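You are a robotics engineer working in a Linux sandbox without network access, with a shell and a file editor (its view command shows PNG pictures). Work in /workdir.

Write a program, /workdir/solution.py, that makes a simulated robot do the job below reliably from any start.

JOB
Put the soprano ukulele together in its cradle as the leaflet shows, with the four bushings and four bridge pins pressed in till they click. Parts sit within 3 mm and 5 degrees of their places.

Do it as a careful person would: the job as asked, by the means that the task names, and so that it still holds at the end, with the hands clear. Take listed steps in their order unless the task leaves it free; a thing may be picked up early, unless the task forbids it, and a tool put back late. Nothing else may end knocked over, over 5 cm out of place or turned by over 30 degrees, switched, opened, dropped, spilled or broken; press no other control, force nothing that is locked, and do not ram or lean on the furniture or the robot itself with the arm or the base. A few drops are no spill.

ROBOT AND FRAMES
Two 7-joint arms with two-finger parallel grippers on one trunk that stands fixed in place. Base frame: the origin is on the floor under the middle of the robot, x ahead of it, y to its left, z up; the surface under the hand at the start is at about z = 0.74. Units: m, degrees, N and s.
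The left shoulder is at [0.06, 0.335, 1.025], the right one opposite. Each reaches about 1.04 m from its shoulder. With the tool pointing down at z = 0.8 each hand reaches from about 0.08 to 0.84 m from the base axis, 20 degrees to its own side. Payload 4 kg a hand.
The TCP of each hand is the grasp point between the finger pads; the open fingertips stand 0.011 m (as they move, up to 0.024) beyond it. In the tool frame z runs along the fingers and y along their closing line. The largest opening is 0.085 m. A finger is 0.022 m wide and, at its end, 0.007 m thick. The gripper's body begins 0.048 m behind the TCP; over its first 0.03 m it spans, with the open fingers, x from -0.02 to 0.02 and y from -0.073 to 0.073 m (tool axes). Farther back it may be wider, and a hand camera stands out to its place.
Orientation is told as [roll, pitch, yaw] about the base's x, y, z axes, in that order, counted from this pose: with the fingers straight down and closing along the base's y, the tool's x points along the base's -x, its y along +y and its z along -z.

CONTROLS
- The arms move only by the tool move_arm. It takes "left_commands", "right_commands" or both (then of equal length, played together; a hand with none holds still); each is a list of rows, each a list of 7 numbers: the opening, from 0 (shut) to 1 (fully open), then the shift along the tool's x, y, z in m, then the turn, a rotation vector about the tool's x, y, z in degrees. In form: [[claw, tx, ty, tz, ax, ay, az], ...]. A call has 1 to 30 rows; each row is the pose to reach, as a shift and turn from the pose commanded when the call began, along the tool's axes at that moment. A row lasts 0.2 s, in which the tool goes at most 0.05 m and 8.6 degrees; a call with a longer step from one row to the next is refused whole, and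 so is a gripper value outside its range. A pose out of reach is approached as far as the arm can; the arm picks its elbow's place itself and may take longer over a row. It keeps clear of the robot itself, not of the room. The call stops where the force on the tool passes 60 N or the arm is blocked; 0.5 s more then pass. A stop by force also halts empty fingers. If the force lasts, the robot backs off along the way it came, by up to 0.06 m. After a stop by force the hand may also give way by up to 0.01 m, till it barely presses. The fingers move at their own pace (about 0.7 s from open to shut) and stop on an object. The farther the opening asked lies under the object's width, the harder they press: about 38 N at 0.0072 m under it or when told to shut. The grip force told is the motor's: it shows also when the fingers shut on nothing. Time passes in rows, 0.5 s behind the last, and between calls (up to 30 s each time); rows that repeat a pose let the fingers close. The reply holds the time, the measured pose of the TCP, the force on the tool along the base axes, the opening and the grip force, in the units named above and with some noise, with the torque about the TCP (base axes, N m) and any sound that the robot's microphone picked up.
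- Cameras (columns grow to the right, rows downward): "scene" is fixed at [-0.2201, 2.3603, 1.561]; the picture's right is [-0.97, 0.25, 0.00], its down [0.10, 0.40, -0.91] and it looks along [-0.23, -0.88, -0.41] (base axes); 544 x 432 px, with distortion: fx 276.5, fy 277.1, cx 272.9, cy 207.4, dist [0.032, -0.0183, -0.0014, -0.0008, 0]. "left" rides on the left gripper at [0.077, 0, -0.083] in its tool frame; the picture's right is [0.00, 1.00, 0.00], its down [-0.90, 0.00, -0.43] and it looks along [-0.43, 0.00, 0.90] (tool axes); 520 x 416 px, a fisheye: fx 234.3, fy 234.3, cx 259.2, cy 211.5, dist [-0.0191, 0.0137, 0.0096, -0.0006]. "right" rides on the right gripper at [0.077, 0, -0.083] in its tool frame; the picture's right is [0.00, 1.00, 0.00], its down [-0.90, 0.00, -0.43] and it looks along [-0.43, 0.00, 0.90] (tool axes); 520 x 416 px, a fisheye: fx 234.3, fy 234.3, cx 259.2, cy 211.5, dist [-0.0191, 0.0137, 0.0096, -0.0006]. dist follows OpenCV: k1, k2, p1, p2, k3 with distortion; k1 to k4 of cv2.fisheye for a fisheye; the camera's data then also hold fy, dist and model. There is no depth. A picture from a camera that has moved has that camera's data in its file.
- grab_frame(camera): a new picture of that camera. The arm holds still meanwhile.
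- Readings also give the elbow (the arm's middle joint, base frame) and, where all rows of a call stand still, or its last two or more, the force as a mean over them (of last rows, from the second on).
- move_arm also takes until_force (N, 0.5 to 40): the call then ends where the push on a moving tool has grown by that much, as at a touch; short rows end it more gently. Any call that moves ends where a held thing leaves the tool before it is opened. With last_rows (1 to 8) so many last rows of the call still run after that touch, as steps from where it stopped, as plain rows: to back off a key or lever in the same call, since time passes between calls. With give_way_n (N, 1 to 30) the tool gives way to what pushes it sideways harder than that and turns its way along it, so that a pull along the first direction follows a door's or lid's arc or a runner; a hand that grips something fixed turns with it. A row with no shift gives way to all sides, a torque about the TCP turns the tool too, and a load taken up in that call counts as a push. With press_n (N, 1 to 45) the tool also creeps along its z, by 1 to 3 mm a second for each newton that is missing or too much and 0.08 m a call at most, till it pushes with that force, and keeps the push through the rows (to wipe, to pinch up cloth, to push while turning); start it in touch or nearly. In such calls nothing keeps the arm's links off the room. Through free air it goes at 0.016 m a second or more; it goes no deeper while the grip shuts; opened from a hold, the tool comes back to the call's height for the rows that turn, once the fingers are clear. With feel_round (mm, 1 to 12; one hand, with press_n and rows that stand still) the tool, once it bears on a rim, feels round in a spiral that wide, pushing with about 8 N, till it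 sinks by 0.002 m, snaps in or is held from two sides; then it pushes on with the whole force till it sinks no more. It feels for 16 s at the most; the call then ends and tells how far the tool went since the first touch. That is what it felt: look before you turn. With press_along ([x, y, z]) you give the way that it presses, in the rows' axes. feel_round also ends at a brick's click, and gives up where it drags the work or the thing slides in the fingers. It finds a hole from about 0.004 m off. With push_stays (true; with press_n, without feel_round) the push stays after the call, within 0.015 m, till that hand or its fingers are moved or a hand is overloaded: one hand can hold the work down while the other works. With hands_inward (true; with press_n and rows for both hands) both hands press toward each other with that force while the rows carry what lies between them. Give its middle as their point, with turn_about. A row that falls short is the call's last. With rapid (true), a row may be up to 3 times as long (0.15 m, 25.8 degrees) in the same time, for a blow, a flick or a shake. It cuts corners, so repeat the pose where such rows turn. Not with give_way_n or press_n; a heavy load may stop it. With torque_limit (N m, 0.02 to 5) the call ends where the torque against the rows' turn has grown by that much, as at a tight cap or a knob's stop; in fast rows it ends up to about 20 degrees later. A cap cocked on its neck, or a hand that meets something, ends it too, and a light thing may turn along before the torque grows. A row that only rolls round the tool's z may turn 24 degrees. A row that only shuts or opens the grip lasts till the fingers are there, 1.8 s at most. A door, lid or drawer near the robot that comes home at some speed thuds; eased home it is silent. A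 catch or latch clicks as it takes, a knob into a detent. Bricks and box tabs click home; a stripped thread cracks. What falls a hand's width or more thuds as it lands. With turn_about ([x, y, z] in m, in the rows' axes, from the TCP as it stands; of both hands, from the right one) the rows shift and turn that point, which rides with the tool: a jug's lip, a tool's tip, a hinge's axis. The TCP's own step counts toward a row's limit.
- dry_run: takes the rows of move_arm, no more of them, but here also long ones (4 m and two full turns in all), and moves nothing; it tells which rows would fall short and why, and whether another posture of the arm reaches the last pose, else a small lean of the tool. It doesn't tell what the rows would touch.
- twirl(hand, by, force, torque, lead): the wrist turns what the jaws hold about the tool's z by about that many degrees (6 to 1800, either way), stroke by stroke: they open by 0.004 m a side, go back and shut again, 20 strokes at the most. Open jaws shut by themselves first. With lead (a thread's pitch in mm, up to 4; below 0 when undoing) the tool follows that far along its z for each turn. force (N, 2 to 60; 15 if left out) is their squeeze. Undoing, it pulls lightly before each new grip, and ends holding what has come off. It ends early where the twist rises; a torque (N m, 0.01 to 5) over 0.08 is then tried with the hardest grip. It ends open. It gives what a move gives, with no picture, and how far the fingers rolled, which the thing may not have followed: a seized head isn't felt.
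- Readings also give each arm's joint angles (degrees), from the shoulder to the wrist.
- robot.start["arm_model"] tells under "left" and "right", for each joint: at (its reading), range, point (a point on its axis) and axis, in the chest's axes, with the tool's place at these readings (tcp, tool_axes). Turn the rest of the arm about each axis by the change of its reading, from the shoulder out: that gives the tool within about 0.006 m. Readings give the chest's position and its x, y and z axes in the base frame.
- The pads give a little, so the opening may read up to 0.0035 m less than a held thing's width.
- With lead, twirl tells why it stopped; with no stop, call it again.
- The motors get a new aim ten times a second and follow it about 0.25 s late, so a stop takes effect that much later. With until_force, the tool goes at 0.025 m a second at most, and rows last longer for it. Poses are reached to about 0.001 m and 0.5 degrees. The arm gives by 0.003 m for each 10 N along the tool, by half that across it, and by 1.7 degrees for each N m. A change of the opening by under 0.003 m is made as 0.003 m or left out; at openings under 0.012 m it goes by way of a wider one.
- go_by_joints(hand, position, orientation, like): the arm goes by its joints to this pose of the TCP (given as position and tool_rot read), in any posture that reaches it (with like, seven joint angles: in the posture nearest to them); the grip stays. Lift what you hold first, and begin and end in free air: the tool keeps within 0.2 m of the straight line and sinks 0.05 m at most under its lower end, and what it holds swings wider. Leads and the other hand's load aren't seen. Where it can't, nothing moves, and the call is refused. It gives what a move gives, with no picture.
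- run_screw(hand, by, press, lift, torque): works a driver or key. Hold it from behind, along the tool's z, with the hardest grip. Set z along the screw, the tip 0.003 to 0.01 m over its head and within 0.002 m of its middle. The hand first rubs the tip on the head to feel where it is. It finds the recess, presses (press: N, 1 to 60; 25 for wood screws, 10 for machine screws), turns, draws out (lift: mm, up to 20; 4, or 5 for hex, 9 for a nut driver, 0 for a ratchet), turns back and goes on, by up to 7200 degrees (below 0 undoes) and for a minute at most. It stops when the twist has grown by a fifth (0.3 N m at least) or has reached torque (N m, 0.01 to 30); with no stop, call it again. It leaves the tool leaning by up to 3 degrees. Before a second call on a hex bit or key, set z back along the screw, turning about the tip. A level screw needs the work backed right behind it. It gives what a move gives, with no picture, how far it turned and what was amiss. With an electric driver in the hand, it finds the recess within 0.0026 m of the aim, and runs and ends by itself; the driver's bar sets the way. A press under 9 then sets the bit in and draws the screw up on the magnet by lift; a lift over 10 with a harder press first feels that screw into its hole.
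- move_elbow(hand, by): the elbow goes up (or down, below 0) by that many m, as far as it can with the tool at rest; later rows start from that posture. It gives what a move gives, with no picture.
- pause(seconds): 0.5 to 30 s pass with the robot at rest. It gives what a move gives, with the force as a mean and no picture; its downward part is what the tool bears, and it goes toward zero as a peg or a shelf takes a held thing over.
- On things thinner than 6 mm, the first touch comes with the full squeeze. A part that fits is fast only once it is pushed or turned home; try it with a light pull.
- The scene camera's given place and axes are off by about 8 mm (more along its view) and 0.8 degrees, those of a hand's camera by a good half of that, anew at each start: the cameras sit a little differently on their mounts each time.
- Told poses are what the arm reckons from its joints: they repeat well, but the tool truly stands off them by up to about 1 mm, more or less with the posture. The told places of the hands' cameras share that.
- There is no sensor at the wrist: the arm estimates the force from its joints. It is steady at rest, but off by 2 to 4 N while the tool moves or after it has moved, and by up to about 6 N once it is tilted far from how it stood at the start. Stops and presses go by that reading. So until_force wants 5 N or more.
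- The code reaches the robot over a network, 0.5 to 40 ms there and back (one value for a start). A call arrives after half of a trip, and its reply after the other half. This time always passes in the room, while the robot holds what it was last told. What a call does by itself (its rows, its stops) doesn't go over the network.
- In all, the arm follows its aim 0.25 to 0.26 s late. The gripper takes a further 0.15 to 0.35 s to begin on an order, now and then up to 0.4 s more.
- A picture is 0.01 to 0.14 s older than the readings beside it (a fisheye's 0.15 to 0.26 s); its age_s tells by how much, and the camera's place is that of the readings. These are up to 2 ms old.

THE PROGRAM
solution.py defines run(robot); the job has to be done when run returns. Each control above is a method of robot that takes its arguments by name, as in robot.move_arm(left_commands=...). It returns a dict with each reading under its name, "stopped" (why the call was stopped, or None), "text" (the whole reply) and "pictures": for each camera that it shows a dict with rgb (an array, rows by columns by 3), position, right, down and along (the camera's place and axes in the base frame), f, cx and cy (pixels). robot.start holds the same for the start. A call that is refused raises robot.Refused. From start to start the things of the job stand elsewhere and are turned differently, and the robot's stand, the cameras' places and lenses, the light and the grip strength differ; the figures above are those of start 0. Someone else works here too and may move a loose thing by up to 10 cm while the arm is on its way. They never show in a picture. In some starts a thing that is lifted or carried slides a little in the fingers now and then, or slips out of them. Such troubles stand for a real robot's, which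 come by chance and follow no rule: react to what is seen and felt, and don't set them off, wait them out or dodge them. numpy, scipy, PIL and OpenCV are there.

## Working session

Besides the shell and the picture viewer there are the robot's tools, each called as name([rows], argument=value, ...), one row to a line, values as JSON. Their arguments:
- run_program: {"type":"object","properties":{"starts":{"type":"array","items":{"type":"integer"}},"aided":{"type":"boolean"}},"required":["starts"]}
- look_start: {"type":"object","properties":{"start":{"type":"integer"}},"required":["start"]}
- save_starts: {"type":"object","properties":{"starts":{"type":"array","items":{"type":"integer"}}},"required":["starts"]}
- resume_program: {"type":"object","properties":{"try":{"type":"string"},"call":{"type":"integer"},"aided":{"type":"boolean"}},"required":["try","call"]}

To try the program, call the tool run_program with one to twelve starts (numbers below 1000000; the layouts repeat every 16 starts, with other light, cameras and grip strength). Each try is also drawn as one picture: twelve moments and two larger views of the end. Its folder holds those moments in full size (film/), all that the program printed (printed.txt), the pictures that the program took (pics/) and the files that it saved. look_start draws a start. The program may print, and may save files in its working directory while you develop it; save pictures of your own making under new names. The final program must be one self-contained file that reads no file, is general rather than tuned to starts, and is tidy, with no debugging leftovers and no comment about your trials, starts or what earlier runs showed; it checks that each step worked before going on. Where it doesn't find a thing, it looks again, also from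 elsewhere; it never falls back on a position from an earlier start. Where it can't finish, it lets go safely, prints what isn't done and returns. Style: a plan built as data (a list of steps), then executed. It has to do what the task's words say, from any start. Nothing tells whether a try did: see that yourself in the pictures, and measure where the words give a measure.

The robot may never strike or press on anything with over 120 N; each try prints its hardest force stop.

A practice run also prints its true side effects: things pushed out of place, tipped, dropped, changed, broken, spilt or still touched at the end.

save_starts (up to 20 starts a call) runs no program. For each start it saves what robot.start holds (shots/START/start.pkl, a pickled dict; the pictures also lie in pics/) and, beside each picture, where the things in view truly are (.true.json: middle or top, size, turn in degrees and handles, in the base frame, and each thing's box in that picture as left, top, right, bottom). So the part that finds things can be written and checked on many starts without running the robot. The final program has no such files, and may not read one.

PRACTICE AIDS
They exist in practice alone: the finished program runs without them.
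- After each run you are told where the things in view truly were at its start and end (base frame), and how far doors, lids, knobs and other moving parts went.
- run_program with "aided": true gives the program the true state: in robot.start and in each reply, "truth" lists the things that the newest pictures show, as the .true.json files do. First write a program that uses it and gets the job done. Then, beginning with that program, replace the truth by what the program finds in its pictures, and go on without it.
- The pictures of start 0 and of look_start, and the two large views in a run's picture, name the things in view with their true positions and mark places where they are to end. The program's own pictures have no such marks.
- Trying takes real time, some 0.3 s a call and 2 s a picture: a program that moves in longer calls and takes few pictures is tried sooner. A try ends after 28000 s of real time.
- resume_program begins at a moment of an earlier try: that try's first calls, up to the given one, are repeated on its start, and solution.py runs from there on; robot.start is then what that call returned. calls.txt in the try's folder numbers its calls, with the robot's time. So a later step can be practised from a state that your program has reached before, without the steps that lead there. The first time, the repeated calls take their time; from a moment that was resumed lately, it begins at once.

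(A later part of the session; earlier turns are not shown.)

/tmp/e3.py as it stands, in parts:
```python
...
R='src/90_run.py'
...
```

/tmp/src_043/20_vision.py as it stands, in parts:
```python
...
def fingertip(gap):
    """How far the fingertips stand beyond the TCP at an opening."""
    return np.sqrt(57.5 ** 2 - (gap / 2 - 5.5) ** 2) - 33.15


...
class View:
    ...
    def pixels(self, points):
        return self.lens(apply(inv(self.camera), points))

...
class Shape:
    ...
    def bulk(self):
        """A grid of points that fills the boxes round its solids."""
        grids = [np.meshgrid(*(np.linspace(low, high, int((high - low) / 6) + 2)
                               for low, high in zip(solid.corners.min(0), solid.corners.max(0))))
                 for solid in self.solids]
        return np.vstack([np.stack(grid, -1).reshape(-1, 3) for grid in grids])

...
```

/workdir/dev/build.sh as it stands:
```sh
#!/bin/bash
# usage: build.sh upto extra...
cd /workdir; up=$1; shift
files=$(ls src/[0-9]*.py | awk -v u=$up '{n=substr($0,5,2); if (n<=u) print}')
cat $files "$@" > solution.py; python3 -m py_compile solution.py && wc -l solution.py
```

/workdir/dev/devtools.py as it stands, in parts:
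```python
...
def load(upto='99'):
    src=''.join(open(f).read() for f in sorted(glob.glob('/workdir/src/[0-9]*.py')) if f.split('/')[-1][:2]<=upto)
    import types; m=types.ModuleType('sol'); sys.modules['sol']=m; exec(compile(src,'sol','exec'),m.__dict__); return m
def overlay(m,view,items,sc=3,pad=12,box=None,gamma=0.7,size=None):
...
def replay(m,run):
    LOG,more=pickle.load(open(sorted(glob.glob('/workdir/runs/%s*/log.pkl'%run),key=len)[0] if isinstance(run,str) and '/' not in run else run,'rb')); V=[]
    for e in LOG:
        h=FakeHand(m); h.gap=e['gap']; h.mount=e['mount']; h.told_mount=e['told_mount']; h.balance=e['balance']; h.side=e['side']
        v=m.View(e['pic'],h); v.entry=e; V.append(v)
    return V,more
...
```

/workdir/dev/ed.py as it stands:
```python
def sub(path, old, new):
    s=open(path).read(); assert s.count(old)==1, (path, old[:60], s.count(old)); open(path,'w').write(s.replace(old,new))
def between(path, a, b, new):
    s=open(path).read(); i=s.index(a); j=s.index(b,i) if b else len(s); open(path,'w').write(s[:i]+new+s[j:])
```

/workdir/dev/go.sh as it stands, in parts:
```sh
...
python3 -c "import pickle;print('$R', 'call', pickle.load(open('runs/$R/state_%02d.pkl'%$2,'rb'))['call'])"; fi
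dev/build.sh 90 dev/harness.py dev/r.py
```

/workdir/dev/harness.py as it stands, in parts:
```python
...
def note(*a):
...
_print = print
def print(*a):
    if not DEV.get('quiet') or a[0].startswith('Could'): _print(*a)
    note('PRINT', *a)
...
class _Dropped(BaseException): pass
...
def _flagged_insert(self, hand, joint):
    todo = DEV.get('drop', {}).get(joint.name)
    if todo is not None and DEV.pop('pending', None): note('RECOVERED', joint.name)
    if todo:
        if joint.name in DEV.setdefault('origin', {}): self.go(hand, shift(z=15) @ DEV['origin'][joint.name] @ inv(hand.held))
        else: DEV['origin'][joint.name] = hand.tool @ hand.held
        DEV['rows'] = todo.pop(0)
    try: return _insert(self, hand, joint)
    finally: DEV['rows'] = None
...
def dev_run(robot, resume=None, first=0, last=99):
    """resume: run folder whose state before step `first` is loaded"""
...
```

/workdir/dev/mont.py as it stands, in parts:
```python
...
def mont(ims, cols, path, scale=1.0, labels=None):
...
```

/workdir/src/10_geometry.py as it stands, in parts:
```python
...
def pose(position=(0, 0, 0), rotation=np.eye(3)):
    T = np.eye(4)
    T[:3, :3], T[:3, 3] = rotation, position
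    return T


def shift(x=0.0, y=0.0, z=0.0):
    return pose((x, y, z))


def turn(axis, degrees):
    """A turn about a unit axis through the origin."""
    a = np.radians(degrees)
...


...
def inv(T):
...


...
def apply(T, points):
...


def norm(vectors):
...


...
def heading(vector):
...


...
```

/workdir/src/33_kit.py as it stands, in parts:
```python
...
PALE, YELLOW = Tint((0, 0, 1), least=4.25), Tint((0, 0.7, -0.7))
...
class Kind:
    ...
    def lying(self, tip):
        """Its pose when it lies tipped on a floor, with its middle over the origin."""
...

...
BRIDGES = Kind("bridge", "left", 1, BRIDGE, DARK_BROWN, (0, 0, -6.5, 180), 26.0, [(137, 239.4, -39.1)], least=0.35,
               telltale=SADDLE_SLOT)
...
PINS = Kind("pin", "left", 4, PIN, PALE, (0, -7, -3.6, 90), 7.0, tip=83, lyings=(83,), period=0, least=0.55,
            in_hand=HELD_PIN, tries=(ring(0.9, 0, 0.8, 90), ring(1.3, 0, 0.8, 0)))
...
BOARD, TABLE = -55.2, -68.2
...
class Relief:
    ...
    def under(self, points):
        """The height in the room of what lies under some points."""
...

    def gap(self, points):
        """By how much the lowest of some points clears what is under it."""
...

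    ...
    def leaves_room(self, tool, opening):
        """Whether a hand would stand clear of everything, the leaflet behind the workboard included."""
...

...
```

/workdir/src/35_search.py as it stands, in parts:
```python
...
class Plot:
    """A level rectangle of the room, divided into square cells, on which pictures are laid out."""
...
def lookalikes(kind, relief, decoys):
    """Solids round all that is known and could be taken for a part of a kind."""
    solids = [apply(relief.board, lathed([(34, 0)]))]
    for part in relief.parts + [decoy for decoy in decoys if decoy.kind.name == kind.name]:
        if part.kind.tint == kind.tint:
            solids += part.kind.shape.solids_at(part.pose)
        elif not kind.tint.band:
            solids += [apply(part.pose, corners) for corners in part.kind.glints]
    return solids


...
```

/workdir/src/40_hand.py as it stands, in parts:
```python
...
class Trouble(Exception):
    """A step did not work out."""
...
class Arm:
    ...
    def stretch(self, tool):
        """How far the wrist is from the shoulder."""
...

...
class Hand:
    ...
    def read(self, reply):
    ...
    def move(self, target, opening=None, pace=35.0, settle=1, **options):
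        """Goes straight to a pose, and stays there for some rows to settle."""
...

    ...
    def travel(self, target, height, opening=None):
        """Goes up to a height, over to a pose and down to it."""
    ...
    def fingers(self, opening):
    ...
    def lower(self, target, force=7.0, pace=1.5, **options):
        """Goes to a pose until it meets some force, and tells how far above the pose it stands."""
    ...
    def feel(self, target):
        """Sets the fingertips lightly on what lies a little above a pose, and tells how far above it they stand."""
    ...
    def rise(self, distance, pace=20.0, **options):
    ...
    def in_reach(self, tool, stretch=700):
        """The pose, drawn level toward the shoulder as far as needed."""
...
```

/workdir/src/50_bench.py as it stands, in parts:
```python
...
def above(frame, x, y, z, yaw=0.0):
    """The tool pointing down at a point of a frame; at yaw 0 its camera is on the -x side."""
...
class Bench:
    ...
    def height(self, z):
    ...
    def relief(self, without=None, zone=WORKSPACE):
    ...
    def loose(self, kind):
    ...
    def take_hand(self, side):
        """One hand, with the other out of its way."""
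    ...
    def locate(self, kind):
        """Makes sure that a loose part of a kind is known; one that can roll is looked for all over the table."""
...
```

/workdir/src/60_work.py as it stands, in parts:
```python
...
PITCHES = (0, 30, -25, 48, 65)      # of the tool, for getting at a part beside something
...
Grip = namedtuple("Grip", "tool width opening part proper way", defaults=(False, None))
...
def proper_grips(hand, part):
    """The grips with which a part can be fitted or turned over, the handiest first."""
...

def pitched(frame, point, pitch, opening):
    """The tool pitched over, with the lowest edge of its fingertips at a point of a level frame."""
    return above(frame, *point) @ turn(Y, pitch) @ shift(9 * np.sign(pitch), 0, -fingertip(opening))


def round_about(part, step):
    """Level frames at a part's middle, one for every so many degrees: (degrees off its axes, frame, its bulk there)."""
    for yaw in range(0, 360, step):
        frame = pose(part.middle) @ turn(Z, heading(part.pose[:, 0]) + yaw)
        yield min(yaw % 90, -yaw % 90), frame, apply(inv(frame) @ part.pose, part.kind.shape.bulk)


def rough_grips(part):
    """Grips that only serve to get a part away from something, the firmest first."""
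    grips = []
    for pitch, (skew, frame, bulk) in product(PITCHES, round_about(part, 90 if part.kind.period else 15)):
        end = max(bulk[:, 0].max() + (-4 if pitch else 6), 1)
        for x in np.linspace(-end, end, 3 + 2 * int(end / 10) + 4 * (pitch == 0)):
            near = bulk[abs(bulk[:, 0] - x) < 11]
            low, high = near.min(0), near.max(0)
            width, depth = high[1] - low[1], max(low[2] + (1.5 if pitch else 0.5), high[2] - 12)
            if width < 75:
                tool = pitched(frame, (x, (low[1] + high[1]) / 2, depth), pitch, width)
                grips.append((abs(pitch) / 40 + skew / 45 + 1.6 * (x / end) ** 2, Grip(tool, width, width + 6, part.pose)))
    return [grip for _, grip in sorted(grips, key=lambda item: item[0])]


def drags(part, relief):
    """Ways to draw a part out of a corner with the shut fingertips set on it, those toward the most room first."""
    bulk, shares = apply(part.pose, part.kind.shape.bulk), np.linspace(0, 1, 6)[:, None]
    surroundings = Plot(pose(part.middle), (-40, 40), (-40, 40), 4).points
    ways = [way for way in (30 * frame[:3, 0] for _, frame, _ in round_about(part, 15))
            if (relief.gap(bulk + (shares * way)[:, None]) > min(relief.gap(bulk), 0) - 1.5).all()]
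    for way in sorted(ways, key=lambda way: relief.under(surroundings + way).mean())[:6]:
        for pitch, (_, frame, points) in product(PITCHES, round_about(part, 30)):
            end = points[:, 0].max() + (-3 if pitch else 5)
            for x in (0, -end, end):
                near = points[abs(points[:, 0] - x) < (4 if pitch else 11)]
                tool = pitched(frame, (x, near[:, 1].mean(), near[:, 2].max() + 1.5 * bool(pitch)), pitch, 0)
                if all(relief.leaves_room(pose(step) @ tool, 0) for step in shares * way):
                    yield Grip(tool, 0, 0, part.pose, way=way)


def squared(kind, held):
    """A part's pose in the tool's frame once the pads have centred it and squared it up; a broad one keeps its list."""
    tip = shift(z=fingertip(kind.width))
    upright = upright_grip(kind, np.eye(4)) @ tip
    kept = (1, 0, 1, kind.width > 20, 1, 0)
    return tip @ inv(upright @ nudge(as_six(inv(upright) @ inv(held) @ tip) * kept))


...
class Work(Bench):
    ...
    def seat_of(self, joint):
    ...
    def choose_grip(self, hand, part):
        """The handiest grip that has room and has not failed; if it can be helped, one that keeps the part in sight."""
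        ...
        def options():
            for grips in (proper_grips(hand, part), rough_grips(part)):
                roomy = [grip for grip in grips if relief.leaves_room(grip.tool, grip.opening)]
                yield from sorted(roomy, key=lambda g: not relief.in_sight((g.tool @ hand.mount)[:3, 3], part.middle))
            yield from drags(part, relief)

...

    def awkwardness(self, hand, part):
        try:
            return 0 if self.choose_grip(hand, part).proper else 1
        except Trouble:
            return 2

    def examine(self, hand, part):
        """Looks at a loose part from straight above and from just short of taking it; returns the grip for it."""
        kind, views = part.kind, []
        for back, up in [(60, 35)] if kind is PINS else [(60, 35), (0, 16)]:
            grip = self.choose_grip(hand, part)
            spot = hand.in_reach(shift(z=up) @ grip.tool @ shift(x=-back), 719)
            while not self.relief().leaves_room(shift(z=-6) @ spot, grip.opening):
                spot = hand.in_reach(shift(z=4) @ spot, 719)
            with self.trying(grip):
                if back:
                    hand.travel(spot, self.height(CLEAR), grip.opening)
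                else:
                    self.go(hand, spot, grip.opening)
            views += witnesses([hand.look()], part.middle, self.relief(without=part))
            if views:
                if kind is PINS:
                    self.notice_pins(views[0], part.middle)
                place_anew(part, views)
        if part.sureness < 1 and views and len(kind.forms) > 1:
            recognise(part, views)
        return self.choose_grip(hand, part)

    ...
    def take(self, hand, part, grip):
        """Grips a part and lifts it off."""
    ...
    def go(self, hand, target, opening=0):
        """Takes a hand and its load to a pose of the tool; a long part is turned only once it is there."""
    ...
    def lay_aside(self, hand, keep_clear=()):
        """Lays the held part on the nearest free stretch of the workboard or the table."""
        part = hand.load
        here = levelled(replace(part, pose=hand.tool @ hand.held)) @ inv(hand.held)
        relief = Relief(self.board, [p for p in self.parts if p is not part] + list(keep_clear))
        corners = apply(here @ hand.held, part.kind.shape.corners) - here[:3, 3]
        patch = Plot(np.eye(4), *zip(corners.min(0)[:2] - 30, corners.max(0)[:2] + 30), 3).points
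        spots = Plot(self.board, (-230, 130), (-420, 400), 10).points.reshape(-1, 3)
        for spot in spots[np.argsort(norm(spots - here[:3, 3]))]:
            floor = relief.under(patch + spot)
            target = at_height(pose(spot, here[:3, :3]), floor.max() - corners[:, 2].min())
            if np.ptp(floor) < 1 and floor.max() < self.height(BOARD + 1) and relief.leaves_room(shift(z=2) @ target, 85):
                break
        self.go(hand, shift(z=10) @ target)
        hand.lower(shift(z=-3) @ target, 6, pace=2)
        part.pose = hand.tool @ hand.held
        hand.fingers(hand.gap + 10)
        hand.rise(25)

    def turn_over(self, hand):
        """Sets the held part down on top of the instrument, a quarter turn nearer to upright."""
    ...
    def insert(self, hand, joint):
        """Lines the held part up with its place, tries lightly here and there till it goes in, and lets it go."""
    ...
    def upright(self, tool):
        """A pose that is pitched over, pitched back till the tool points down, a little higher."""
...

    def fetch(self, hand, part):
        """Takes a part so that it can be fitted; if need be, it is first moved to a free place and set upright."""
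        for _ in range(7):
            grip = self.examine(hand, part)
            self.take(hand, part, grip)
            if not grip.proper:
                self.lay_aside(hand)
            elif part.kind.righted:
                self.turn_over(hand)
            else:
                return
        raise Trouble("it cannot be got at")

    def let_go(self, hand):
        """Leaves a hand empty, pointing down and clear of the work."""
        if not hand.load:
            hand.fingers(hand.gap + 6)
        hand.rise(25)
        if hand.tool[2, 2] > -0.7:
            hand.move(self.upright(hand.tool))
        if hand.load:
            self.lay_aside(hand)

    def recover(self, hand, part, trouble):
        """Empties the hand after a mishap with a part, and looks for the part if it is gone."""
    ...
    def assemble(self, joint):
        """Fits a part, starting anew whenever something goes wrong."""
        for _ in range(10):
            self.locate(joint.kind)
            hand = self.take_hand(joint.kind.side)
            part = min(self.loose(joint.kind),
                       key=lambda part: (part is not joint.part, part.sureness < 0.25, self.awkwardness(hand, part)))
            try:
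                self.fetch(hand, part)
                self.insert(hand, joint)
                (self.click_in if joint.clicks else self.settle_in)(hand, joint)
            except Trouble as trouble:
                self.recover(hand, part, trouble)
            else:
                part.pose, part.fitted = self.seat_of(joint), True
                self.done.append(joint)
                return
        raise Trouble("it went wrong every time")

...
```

```bash
cd /workdir; python3 - <<'E'
import sys; sys.path.insert(0,'dev')
from ed import *
sub('src/60_work.py','''            near = bulk[abs(bulk[:, 0] - x) < 11]
            low, high''','''            near = bulk[abs(bulk[:, 0] - x) < 11]
            if not len(near):
                continue
            low, high''')
sub('dev/harness.py',"if joint.name in DEV.setdefault('origin', {}): self.go(hand, shift(z=15) @ DEV['origin'][joint.name] @ inv(hand.held))","if joint.name in DEV.setdefault('origin', {}): self.go(hand, hand.in_reach(shift(z=15) @ DEV['origin'][joint.name] @ inv(hand.held), 705))")
E
cat > dev/e.py <<'E'
def tr(hand, name, c):
    g = hand.robot.grab_frame(camera=hand.side)
    T = [np.array(t['centre']) * 1000 for t in g['truth'] if t['name'].endswith(name)]
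    return min(T, key=lambda p: norm(p - c))
def run(robot):
    w, plan = dev_run(robot, None, 0, 5)
    hand = w.take_hand('left')
    for kind, form in ((BRIDGES, 0), (PINS, 0)):
        part = min(w.loose(kind), key=lambda p: w.awkwardness(hand, p))
        w.fetch(hand, part)
        T = w.board @ shift(140, 160, BOARD) @ turn(Z, heading(part.pose[:, 0])) @ kind.lying(kind.tip)
        if kind is PINS: T = shift(-200, 0, 0) @ T @ shift(); T = w.board @ shift(-50, 222, BOARD) @ turn(Z, 0) @ kind.lying(kind.tip)
        w.go(hand, shift(z=10) @ T @ inv(hand.held)); hand.lower(shift(z=-2) @ T @ inv(hand.held), 6); hand.fingers(hand.gap + 10); hand.rise(30)
        part.pose = T; c = part.middle; top = apply(T, kind.shape.corners)[:, 2].max()
        for k, (pitch, mode) in enumerate([(0, 1.5), (0, 4), (0, 'p'), (30, 1.5), (30, 4), (30, 'p')]):
            hand.travel(hand.in_reach(above(pose(c), -30, 0, 70)), 0, 85); c = tr(hand, kind.name, c)
            if kind is PINS:
                g = hand.robot.grab_frame(camera='left'); t = min([t for t in g['truth'] if t['name'].endswith('pin')], key=lambda t: norm(np.array(t['centre']) * 1000 - c)); _print(t['yaw'])
            tool = pitched(pose((c[0], c[1], top)), (0, 0, 1.5 * bool(pitch)), pitch, 0)
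            hand.travel(shift(z=14) @ tool, 0, 0)
            high = hand.feel(shift(z=-6) @ tool); way = np.array([1 if k % 2 else -1, 0, 0]) * (12 if kind is PINS else 20); f0 = hand.force
            if mode == 'p':
                hand.move(pose(way) @ hand.aim, pace=4, gain=0, press_n=8, press_along=(-hand.aim[2, :3]).tolist())
            else:
                hand.move(shift(z=-mode) @ hand.tool, gain=0); f0 = hand.force
                hand.move(pose(way) @ hand.aim, pace=4, until_force=15, gain=0)
            f1 = hand.force; hand.aim = hand.tool; hand.rise(30)
            hand.travel(hand.in_reach(above(pose(c), -30, 0, 70)), 0, 85); d = tr(hand, kind.name, c) - c
            _print(kind.name, pitch, mode, 'high %.1f' % (high - 6), f0, f1, way[0], d.round(1))
E
dev/build.sh 90 dev/harness.py dev/e.py
```

```text
2238 solution.py
```

run_program(starts=[99], aided=true)

```text
start 99: the program crashed; ended at 181 s after 125 calls; force stops 1, the hardest at 60 N; side effects: kit body is still touched; picture: runs/045_start99/film.png
truly, at the start (base frame, m): ukulele neck middle [0.728, -0.175, 0.779], turned -90.0 degrees; fretboard middle [0.735, 0.121, 0.765], turned -90.0 degrees; bone nut middle [0.725, -0.365, 0.766], turned -90.0 degrees; bridge middle [0.72, 0.3, 0.765], turned -90.0 degrees; bone saddle middle [0.56, 0.26, 0.766], turned -90.0 degrees; bridge pin middle [0.583, 0.4, 0.743], turned 62.0 degrees; bridge pin middle [0.455, 0.364, 0.743], turned 66.0 degrees; bridge pin middle [0.65, 0.345, 0.756], turned -9.0 degrees; tuner bushing middle [0.53, -0.33, 0.764], turned -90.0 degrees; tuner bushing middle [0.56, -0.375, 0.764], turned -90.0 degrees; tuner bushing middle [0.62, -0.375, 0.764], turned -90.0 degrees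; soprano ukulele body middle [0.583, 0.105, 0.784], turned -90.0 degrees; ukulele workboard middle [0.635, -0.03, 0.767], turned -90.0 degrees
truly, at the end (base frame, m): ukulele neck middle [0.728, -0.175, 0.779], turned -90.0 degrees; fretboard middle [0.72, 0.121, 0.765], turned -83.0 degrees; bone nut middle [0.725, -0.365, 0.766], turned -90.0 degrees; bridge middle [0.699, 0.212, 0.772], turned -84.0 degrees; bone saddle middle [0.56, 0.26, 0.766], turned -90.0 degrees; bridge pin middle [0.565, 0.363, 0.743], turned -65.0 degrees; bridge pin middle [0.583, 0.4, 0.743], turned 62.0 degrees; bridge pin middle [0.455, 0.364, 0.743], turned 66.0 degrees; bridge pin middle [0.65, 0.346, 0.756], turned 56.0 degrees; tuner bushing middle [0.53, -0.33, 0.764], turned -90.0 degrees; tuner bushing middle [0.56, -0.375, 0.764], turned -90.0 degrees; tuner bushing middle [0.59, -0.33, 0.764], turned -90.0 degrees; tuner bushing middle [0.62, -0.375, 0.764], turned -90.0 degrees; soprano ukulele body middle [0.582, 0.101, 0.784], turned -89.0 degrees; ukulele workboard middle [0.635, -0.03, 0.767], turned -90.0 degrees; ukulele leaflet middle [0.913, 0.041, 0.873], turned -90.0 degrees
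bridge 0 1.5 high 7.7 [-0.5  1.7  2.5] [1.4 1.7 2.1] -20 [-20.  -1.   0.]
bridge 0 4 high 7.9 [-1.8  3.7  7.6] [-2.8  3.9  7.9] 20 [15. -6.  0.]
bridge 0 p high 9.1 [0.9 1.4 4.1] [4.4 3.  7.9] -20 [-19.   3.   0.]
Traceback (most recent call last):
  File "solution.py", line 2229, in run
    hand.travel(shift(z=14) @ tool, 0, 0)
    ~~~~~~~~~~~^^^^^^^^^^^^^^^^^^^^^^^^^^
  File "solution.py", line 1167, in travel
    raise Short(f"the {self.side} hand did not get where it was sent")
<run_path>.Short: the left hand did not get where it was sent
```

```bash
cd /workdir; python3 - <<'E'
s=open('dev/e.py').read()
s=s.replace("T = w.board @ shift(140, 160, BOARD)","T = w.board @ shift(-20, -160, BOARD)").replace("T = shift(-200, 0, 0) @ T @ shift(); T = w.board @ shift(-50, 222, BOARD)","T = w.board @ shift(-40, -230, BOARD)")
s=s.replace("        for k, (pitch","        if kind is PINS: hand.move(w.upright(hand.tool))\n        for k, (pitch").replace("; _print(t['yaw'])","")
s=s.replace("w, plan = dev_run(robot, None, 0, 5)","w, plan = dev_run(robot, '045_start99', 6, 5)")
open('dev/e.py','w').write(s)
E
dev/build.sh 90 dev/harness.py dev/e.py; python3 -c "import pickle;print(pickle.load(open('runs/045_start99/state_06.pkl','rb'))['call'])"; grep tuned runs/045_start99/notes.txt
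```

```text
2239 solution.py
65
  19   29.7 tuned 0.92 1 [-0.84 -5.71 -0.96 -0.27  0.32  0.22]
  52   77.3 tuned 0.98 1 [ 3.02 -0.24 11.35  0.38  0.56  0.1 ]
```

resume_program(try="045_start99", call=65, aided=true)

```text
start 99: the program crashed; ended at 179 s after 59 calls; force stops 0; side effects: none; picture: runs/046_start99/film.png
truly, at the start (base frame, m): ukulele neck middle [0.728, -0.175, 0.779], turned -90.0 degrees; fretboard middle [0.735, 0.121, 0.765], turned -90.0 degrees; bone nut middle [0.725, -0.365, 0.766], turned -90.0 degrees; bridge middle [0.72, 0.3, 0.765], turned -90.0 degrees; bone saddle middle [0.56, 0.26, 0.766], turned -90.0 degrees; bridge pin middle [0.583, 0.4, 0.743], turned 62.0 degrees; bridge pin middle [0.455, 0.364, 0.743], turned 66.0 degrees; bridge pin middle [0.65, 0.345, 0.756], turned -9.0 degrees; tuner bushing middle [0.53, -0.33, 0.764], turned -90.0 degrees; tuner bushing middle [0.56, -0.375, 0.764], turned -90.0 degrees; tuner bushing middle [0.62, -0.375, 0.764], turned -90.0 degrees; soprano ukulele body middle [0.583, 0.105, 0.784], turned -90.0 degrees; ukulele workboard middle [0.635, -0.03, 0.767], turned -90.0 degrees
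truly, at the end (base frame, m): ukulele neck middle [0.728, -0.175, 0.779], turned -90.0 degrees; fretboard middle [0.735, 0.121, 0.765], turned -90.0 degrees; bone nut middle [0.725, -0.365, 0.766], turned -90.0 degrees; bridge middle [0.558, -0.102, 0.757], turned -90.0 degrees; tuner bushing middle [0.53, -0.33, 0.764], turned -90.0 degrees; tuner bushing middle [0.56, -0.375, 0.764], turned -90.0 degrees; tuner bushing middle [0.59, -0.33, 0.764], turned -90.0 degrees; tuner bushing middle [0.62, -0.375, 0.764], turned -90.0 degrees; ukulele workboard middle [0.635, -0.03, 0.767], turned -90.0 degrees; soprano ukulele body middle [0.583, 0.105, 0.784], turned -90.0 degrees; packing board middle [0.525, -0.03, 0.441], turned -90.0 degrees; teal t-shirt middle [0.608, -0.68, 0.772], its own corners (two of the hem, then the upper outer ends) [[0.529, -0.685, 0.741], [0.601, -0.676, 0.741], [0.658, -0.779, 0.741], [0.554, -0.604, 0.741]], the middle of its top edge [0.692, -0.703, 0.745], 20% lying open; ukulele leaflet middle [0.913, 0.041, 0.873], turned -90.0 degrees
bridge 0 1.5 high -1.0 [-2.   2.3  3.3] [2.4 1.7 3.9] -20 [-7. -1.  0.]
bridge 0 4 high -0.8 [-1.6  1.5  5. ] [-3.  2.  5.] 20 [13. -1.  0.]
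bridge 0 p high -0.9 [-1.9  2.7  4.2] [2.9 1.2 7.6] -20 [-11.   0.   0.]
Traceback (most recent call last):
  File "solution.py", line 2230, in run
    hand.travel(shift(z=14) @ tool, 0, 0)
    ~~~~~~~~~~~^^^^^^^^^^^^^^^^^^^^^^^^^^
  File "solution.py", line 1167, in travel
    raise Short(f"the {self.side} hand did not get where it was sent")
<run_path>.Short: the left hand did not get where it was sent
```

```bash
cd /workdir; cp -r src /tmp/src_046; python3 - <<'E'
import sys; sys.path.insert(0,'dev')
from ed import *
f='src/60_work.py'
between(f,'def pitched(','def round_about','''def pitched(frame, point, pitch, opening):
    """The tool pitched over, with its fingertips at a point of a level frame: if steeply, with their lowest edge."""
    edge = 9 * np.sign(pitch) if abs(pitch) > 20 else 0
    return above(frame, *point) @ turn(Y, pitch) @ shift(edge, 0, -fingertip(opening))


''')
between(f,'def rough_grips(','def squared','''def rough_grips(part):
    """Grips that only serve to get a part away from something, the firmest first."""
    grips = []
    for pitch, (skew, frame, bulk) in product(PITCHES, round_about(part, 90 if part.kind.period else 15)):
        end = max(bulk[:, 0].max() + (-4 if pitch else 6), 1)
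        for x in np.linspace(-end, end, 3 + 2 * int(end / 10) + 4 * (pitch == 0)):
            near = bulk[abs(bulk[:, 0] - x) < 11]
            if len(near) and np.ptp(near[:, 1]) < (14 if part.kind is PINS else 75):
                low, high = near.min(0), near.max(0)
                width, depth = high[1] - low[1], max(low[2] + (1.5 if pitch else 0.5), high[2] - 12)
                tool = pitched(frame, (x, (low[1] + high[1]) / 2, depth), pitch, width)
                looseness = abs(pitch) / 40 + skew / 45 + 1.6 * (x / end) ** 2
                grips.append((looseness, Grip(tool, width, width + 6, part.pose)))
    return [grip for _, grip in sorted(grips, key=lambda item: item[0])]


def drags(part, relief):
    """Ways to draw a part out of a corner with the shut fingertips set on it, those toward the most room first."""
    bulk, shares = apply(part.pose, part.kind.shape.bulk), np.linspace(0, 1, 6)[:, None]
    surroundings = Plot(pose(part.middle), (-40, 40), (-40, 40), 4).points
    ways = [way for way in (25 * frame[:3, 0] for _, frame, _ in round_about(part, 15))
            if (relief.gap(bulk + (shares * way)[:, None]) > min(relief.gap(bulk), 0) - 1.5).all()]
    for way in sorted(ways, key=lambda way: relief.under(surroundings + way).mean())[:6]:
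        for pitch, (_, frame, points) in product((0, 12, -12, *PITCHES[1:]), round_about(part, 30)):
            steep, top = abs(pitch) > 20, points[points[:, 2] > points[:, 2].max() - 1.5]
            ends = (top[:, 0].min(), top[:, 0].max()) + np.array([-1, 1]) * (-3 if steep else 5)
            for x in (np.mean(ends), *ends):
                near = top[abs(top[:, 0] - x) < (4 if steep else 11)]
                if len(near):
                    tool = pitched(frame, (x, near[:, 1].mean(), near[:, 2].max() + 1.5 * steep), pitch, 0)
                    if all(relief.leaves_room(pose(step) @ tool, 0) for step in shares * way):
                        yield Grip(tool, 0, 0, part.pose, way=way)


''')
sub(f,'for grips in (proper_grips(hand, part), rough_grips(part)):','for grips in (proper_grips(hand, part) if hand.side == part.kind.side else [], rough_grips(part)):')
between(f,'    def awkwardness','    def examine','''    def awkwardness(self, hand, part):
        """0 if a hand can take a part to fit it, 1 if only to lay it aside, 2 if it can only drag it, else 3."""
        try:
            grip = self.choose_grip(hand, part)
        except Trouble:
            return 3
        return 0 if grip.proper else 1 if grip.way is None else 2

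    def choose(self, joint):
        """The part to go for next, and the hand for that: the one that fits it, unless the other gets at it better."""
        hand = self.hands[joint.kind.side]
        ranks = {part: self.awkwardness(hand, part) for part in self.loose(joint.kind)}
        part = min(ranks, key=lambda part: (part is not joint.part, part.sureness < 0.25, ranks[part]))
        for other in self.hands.values():
            if other is not hand and ranks[part] > 1 and self.awkwardness(other, part) < ranks[part]:
                return part, self.take_hand(other.side)
        return part, self.take_hand(hand.side)

''')
sub(f,'''            if np.ptp(floor) < 1 and floor.max() < self.height(BOARD + 1) and relief.leaves_room(shift(z=2) @ target, 85):
                break''','''            if (np.ptp(floor) < 1 and floor.max() < self.height(BOARD + 1) and relief.leaves_room(shift(z=2) @ target, 85)
                    and max(hand.arm.stretch(target), self.hands[part.kind.side].arm.stretch(target)) < 712):
                break''')
between(f,'    def fetch','    def let_go','''    def fetch(self, hand, part):
        """Takes a part, and tells whether it can be fitted; if not, it is moved to a free place or turned over."""
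        grip = self.examine(hand, part)
        self.take(hand, part, grip)
        if not grip.proper:
            self.lay_aside(hand)
        elif part.kind.righted:
            self.turn_over(hand)
        return hand.load is part

''')
between(f,'        for _ in range(10):\n            self.locate','        raise Trouble("it went wrong','''        for _ in range(16):
            self.locate(joint.kind)
            part, hand = self.choose(joint)
            try:
                if self.fetch(hand, part):
                    self.insert(hand, joint)
                    (self.click_in if joint.clicks else self.settle_in)(hand, joint)
                    part.pose, part.fitted = self.seat_of(joint), True
                    self.done.append(joint)
                    return
            except Trouble as trouble:
                self.recover(hand, part, trouble)
''')
E
grep -n "glints" src/*; cat > dev/t.py <<'E'
from devtools import *
m=load(); V,more=replay(m,'044_start100'); B=more['body']
c=m.apply(B,(-45,-281,-11)); ims=[]
for v in V[61:65]:
    q=np.clip(v.pixels(c).astype(int),60,(459,355)); ims.append(overlay(m,v,[],size=390,box=(q[0]-60,q[1]-60,q[0]+60,q[1]+60)))
mont(ims,4,'/workdir/v/a.png')
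E
python3 dev/t.py
```

```text
src/33_kit.py:42:    glints: tuple = ()      # pale details that could be taken for small parts
src/33_kit.py:91:             least=0.6, glints=[solid.corners for solid in NECK_KEYS + NECK_DOWELS + NECK_POSTS])
src/33_kit.py:93:                  least=0.55, glints=[prism([(21, y - 1), (21, y + 1)], 1, 0) for y in FRETS])
src/35_search.py:102:            solids += [apply(part.pose, corners) for corners in part.kind.glints]
```

View /workdir/v/a.png

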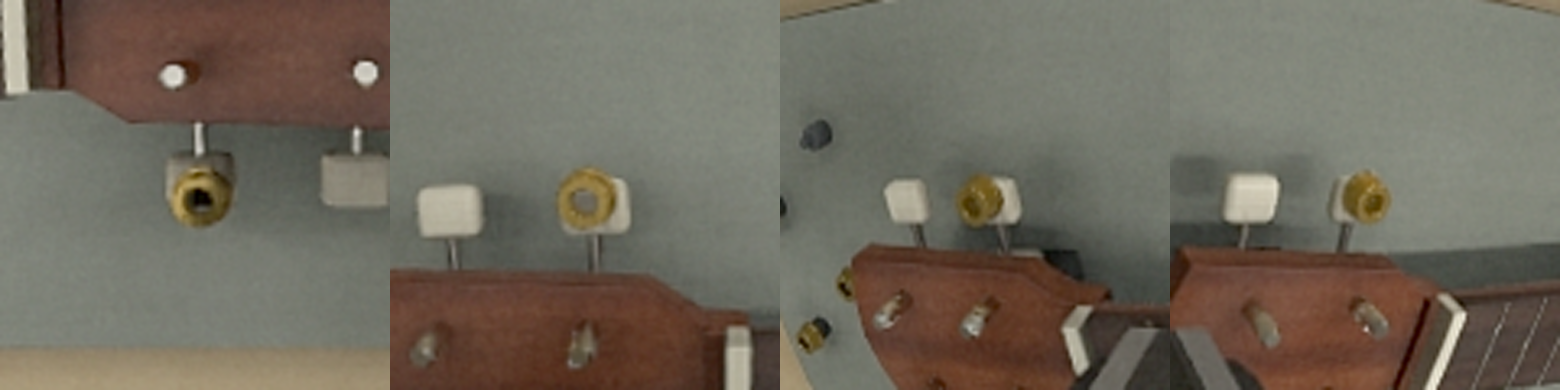

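```bash
cd /workdir; python3 - <<'E'
import sys; sys.path.insert(0,'dev')
from ed import *
sub('src/35_search.py','elif not kind.tint.band:','elif kind.tint is PALE:')
sub('src/33_kit.py','taken for small parts','taken for pale parts')
E
OMP_NUM_THREADS=1 python3 dev/t_search.py 03,04 bushing | cut -c1-150; OMP_NUM_THREADS=1 python3 dev/t_room.py 041_start0 pin:16,bushing:10,saddle:15 40 3
```

```text
11 cases
037_start15   bushing   # 17 truth [ -40. -354.  -52.] yaw    2 tilt   0 | 0 off [ 0. -1.  1.] yaw   -1 tilt   0 sure 0.63  1s
037_start15   bushing   # 21 truth [ -28. -394.  -52.] yaw    0 tilt   0 | 0 off [-0. -1.  0.] yaw    0 tilt   0 sure 0.63  1s
037_start15   bushing   # 31 truth [ -37. -332.  -52.] yaw    0 tilt   0 | 0 off [ 0. -0.  1.] yaw   -1 tilt   0 sure 0.63  1s
037_start15   bushing   # 35 truth [ -77. -294.  -52.] yaw   49 tilt   0 | 0 off [-0.  0.  1.] yaw    1 tilt   0 sure 0.59  2s
038_start15   bushing   # 37 truth [-167. -270.  -62.] yaw  151 tilt  90 | 0 off [-2.  1. -3.] yaw    0 tilt   0 sure 0.34  1s
038_start15   bushing   # 54 truth [-110. -253.  -62.] yaw   88 tilt  90 | 1 off [ 1. -1.  0.] yaw  179 tilt   0 sure 0.34  2s
no truth
no truth
041_start11   bushing   # 56 truth [  -8. -387.  -51.] yaw   52 tilt   0 | 2 off [-1.  1. -1.] yaw   -1 tilt   0 sure 0.65  1s
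044_start100  bushing   # 62 truth [ -45. -281.  -11.] yaw    1 tilt   0 | 0 off [ 0. -0. -0.] yaw   -0 tilt   0 sure 0.57  2s
044_start100  bushing   # 68 truth [ -45. -281.  -11.] yaw    1 tilt   0 | 0 off [ 0. -0. -0.] yaw   -1 tilt   0 sure 0.57  1s
0 bad of 9
pin [ 6 31  3  0] time [0.5  0.65 0.81]
bushing [16 15  7  2] time [ 0.32  1.66 18.35]
saddle [14 20  6  0] time [0.41 0.66 1.85]
```

```bash
cd /workdir; python3 - <<'E'
import sys; sys.path.insert(0,'dev')
from ed import *
sub('dev/harness.py',"    if todo:\n","""    if todo and isinstance(todo[0], tuple):
        spot = apply(self.board, todo.pop(0)); T = pose(spot - apply(hand.tool @ hand.held, hand.load.kind.shape.middle)) @ hand.tool
        T = hand.in_reach(T, 712); R = self.relief(without=hand.load)
        while not R.leaves_room(shift(z=-4) @ T, hand.gap + 12) or R.gap(apply(T @ hand.held, hand.load.kind.shape.bulk)) < 4: T = shift(z=2) @ T
        self.go(hand, T); part = hand.load; hand.fingers(hand.gap + 12); raise _Dropped(hand, part)
    if todo:
""")
E
cat > dev/r_plant.py <<'E'
def run(robot):
    rng = np.random.default_rng(int(abs(sum(robot.start['left_position'])) * 1e4) + SEED); u = rng.uniform; s = lambda: rng.choice([-1, 1])
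    DEV['drop'] = {
        'the neck': [(u(60, 120), u(-230, -200), -5)],
        'the fretboard': [(u(95, 115), u(-40, 20), 5)],
        'the nut': [(s() * u(28, 40), u(-260, -200), 5)],
        'bushing 1': [(s() * u(10, 40), u(-350, -270), 10) for _ in range(2)],
        'the bridge': [(u(40, 90), u(165, 190), 5)],
        'the saddle': [(u(-40, 30), u(162, 172), 5)],
        'pin 1': [(u(-50, 50), u(160, 170), 5) for _ in range(2)]}
    DEV['skip'] = SKIP; DEV['quiet'] = True; note('DROPS', DEV['drop'])
    dev_run(robot, None, 0, LAST)
SEED = 2
SKIP, LAST = (), 22
E
dev/build.sh 90 dev/harness.py dev/r_plant.py
```

```text
2237 solution.py
```

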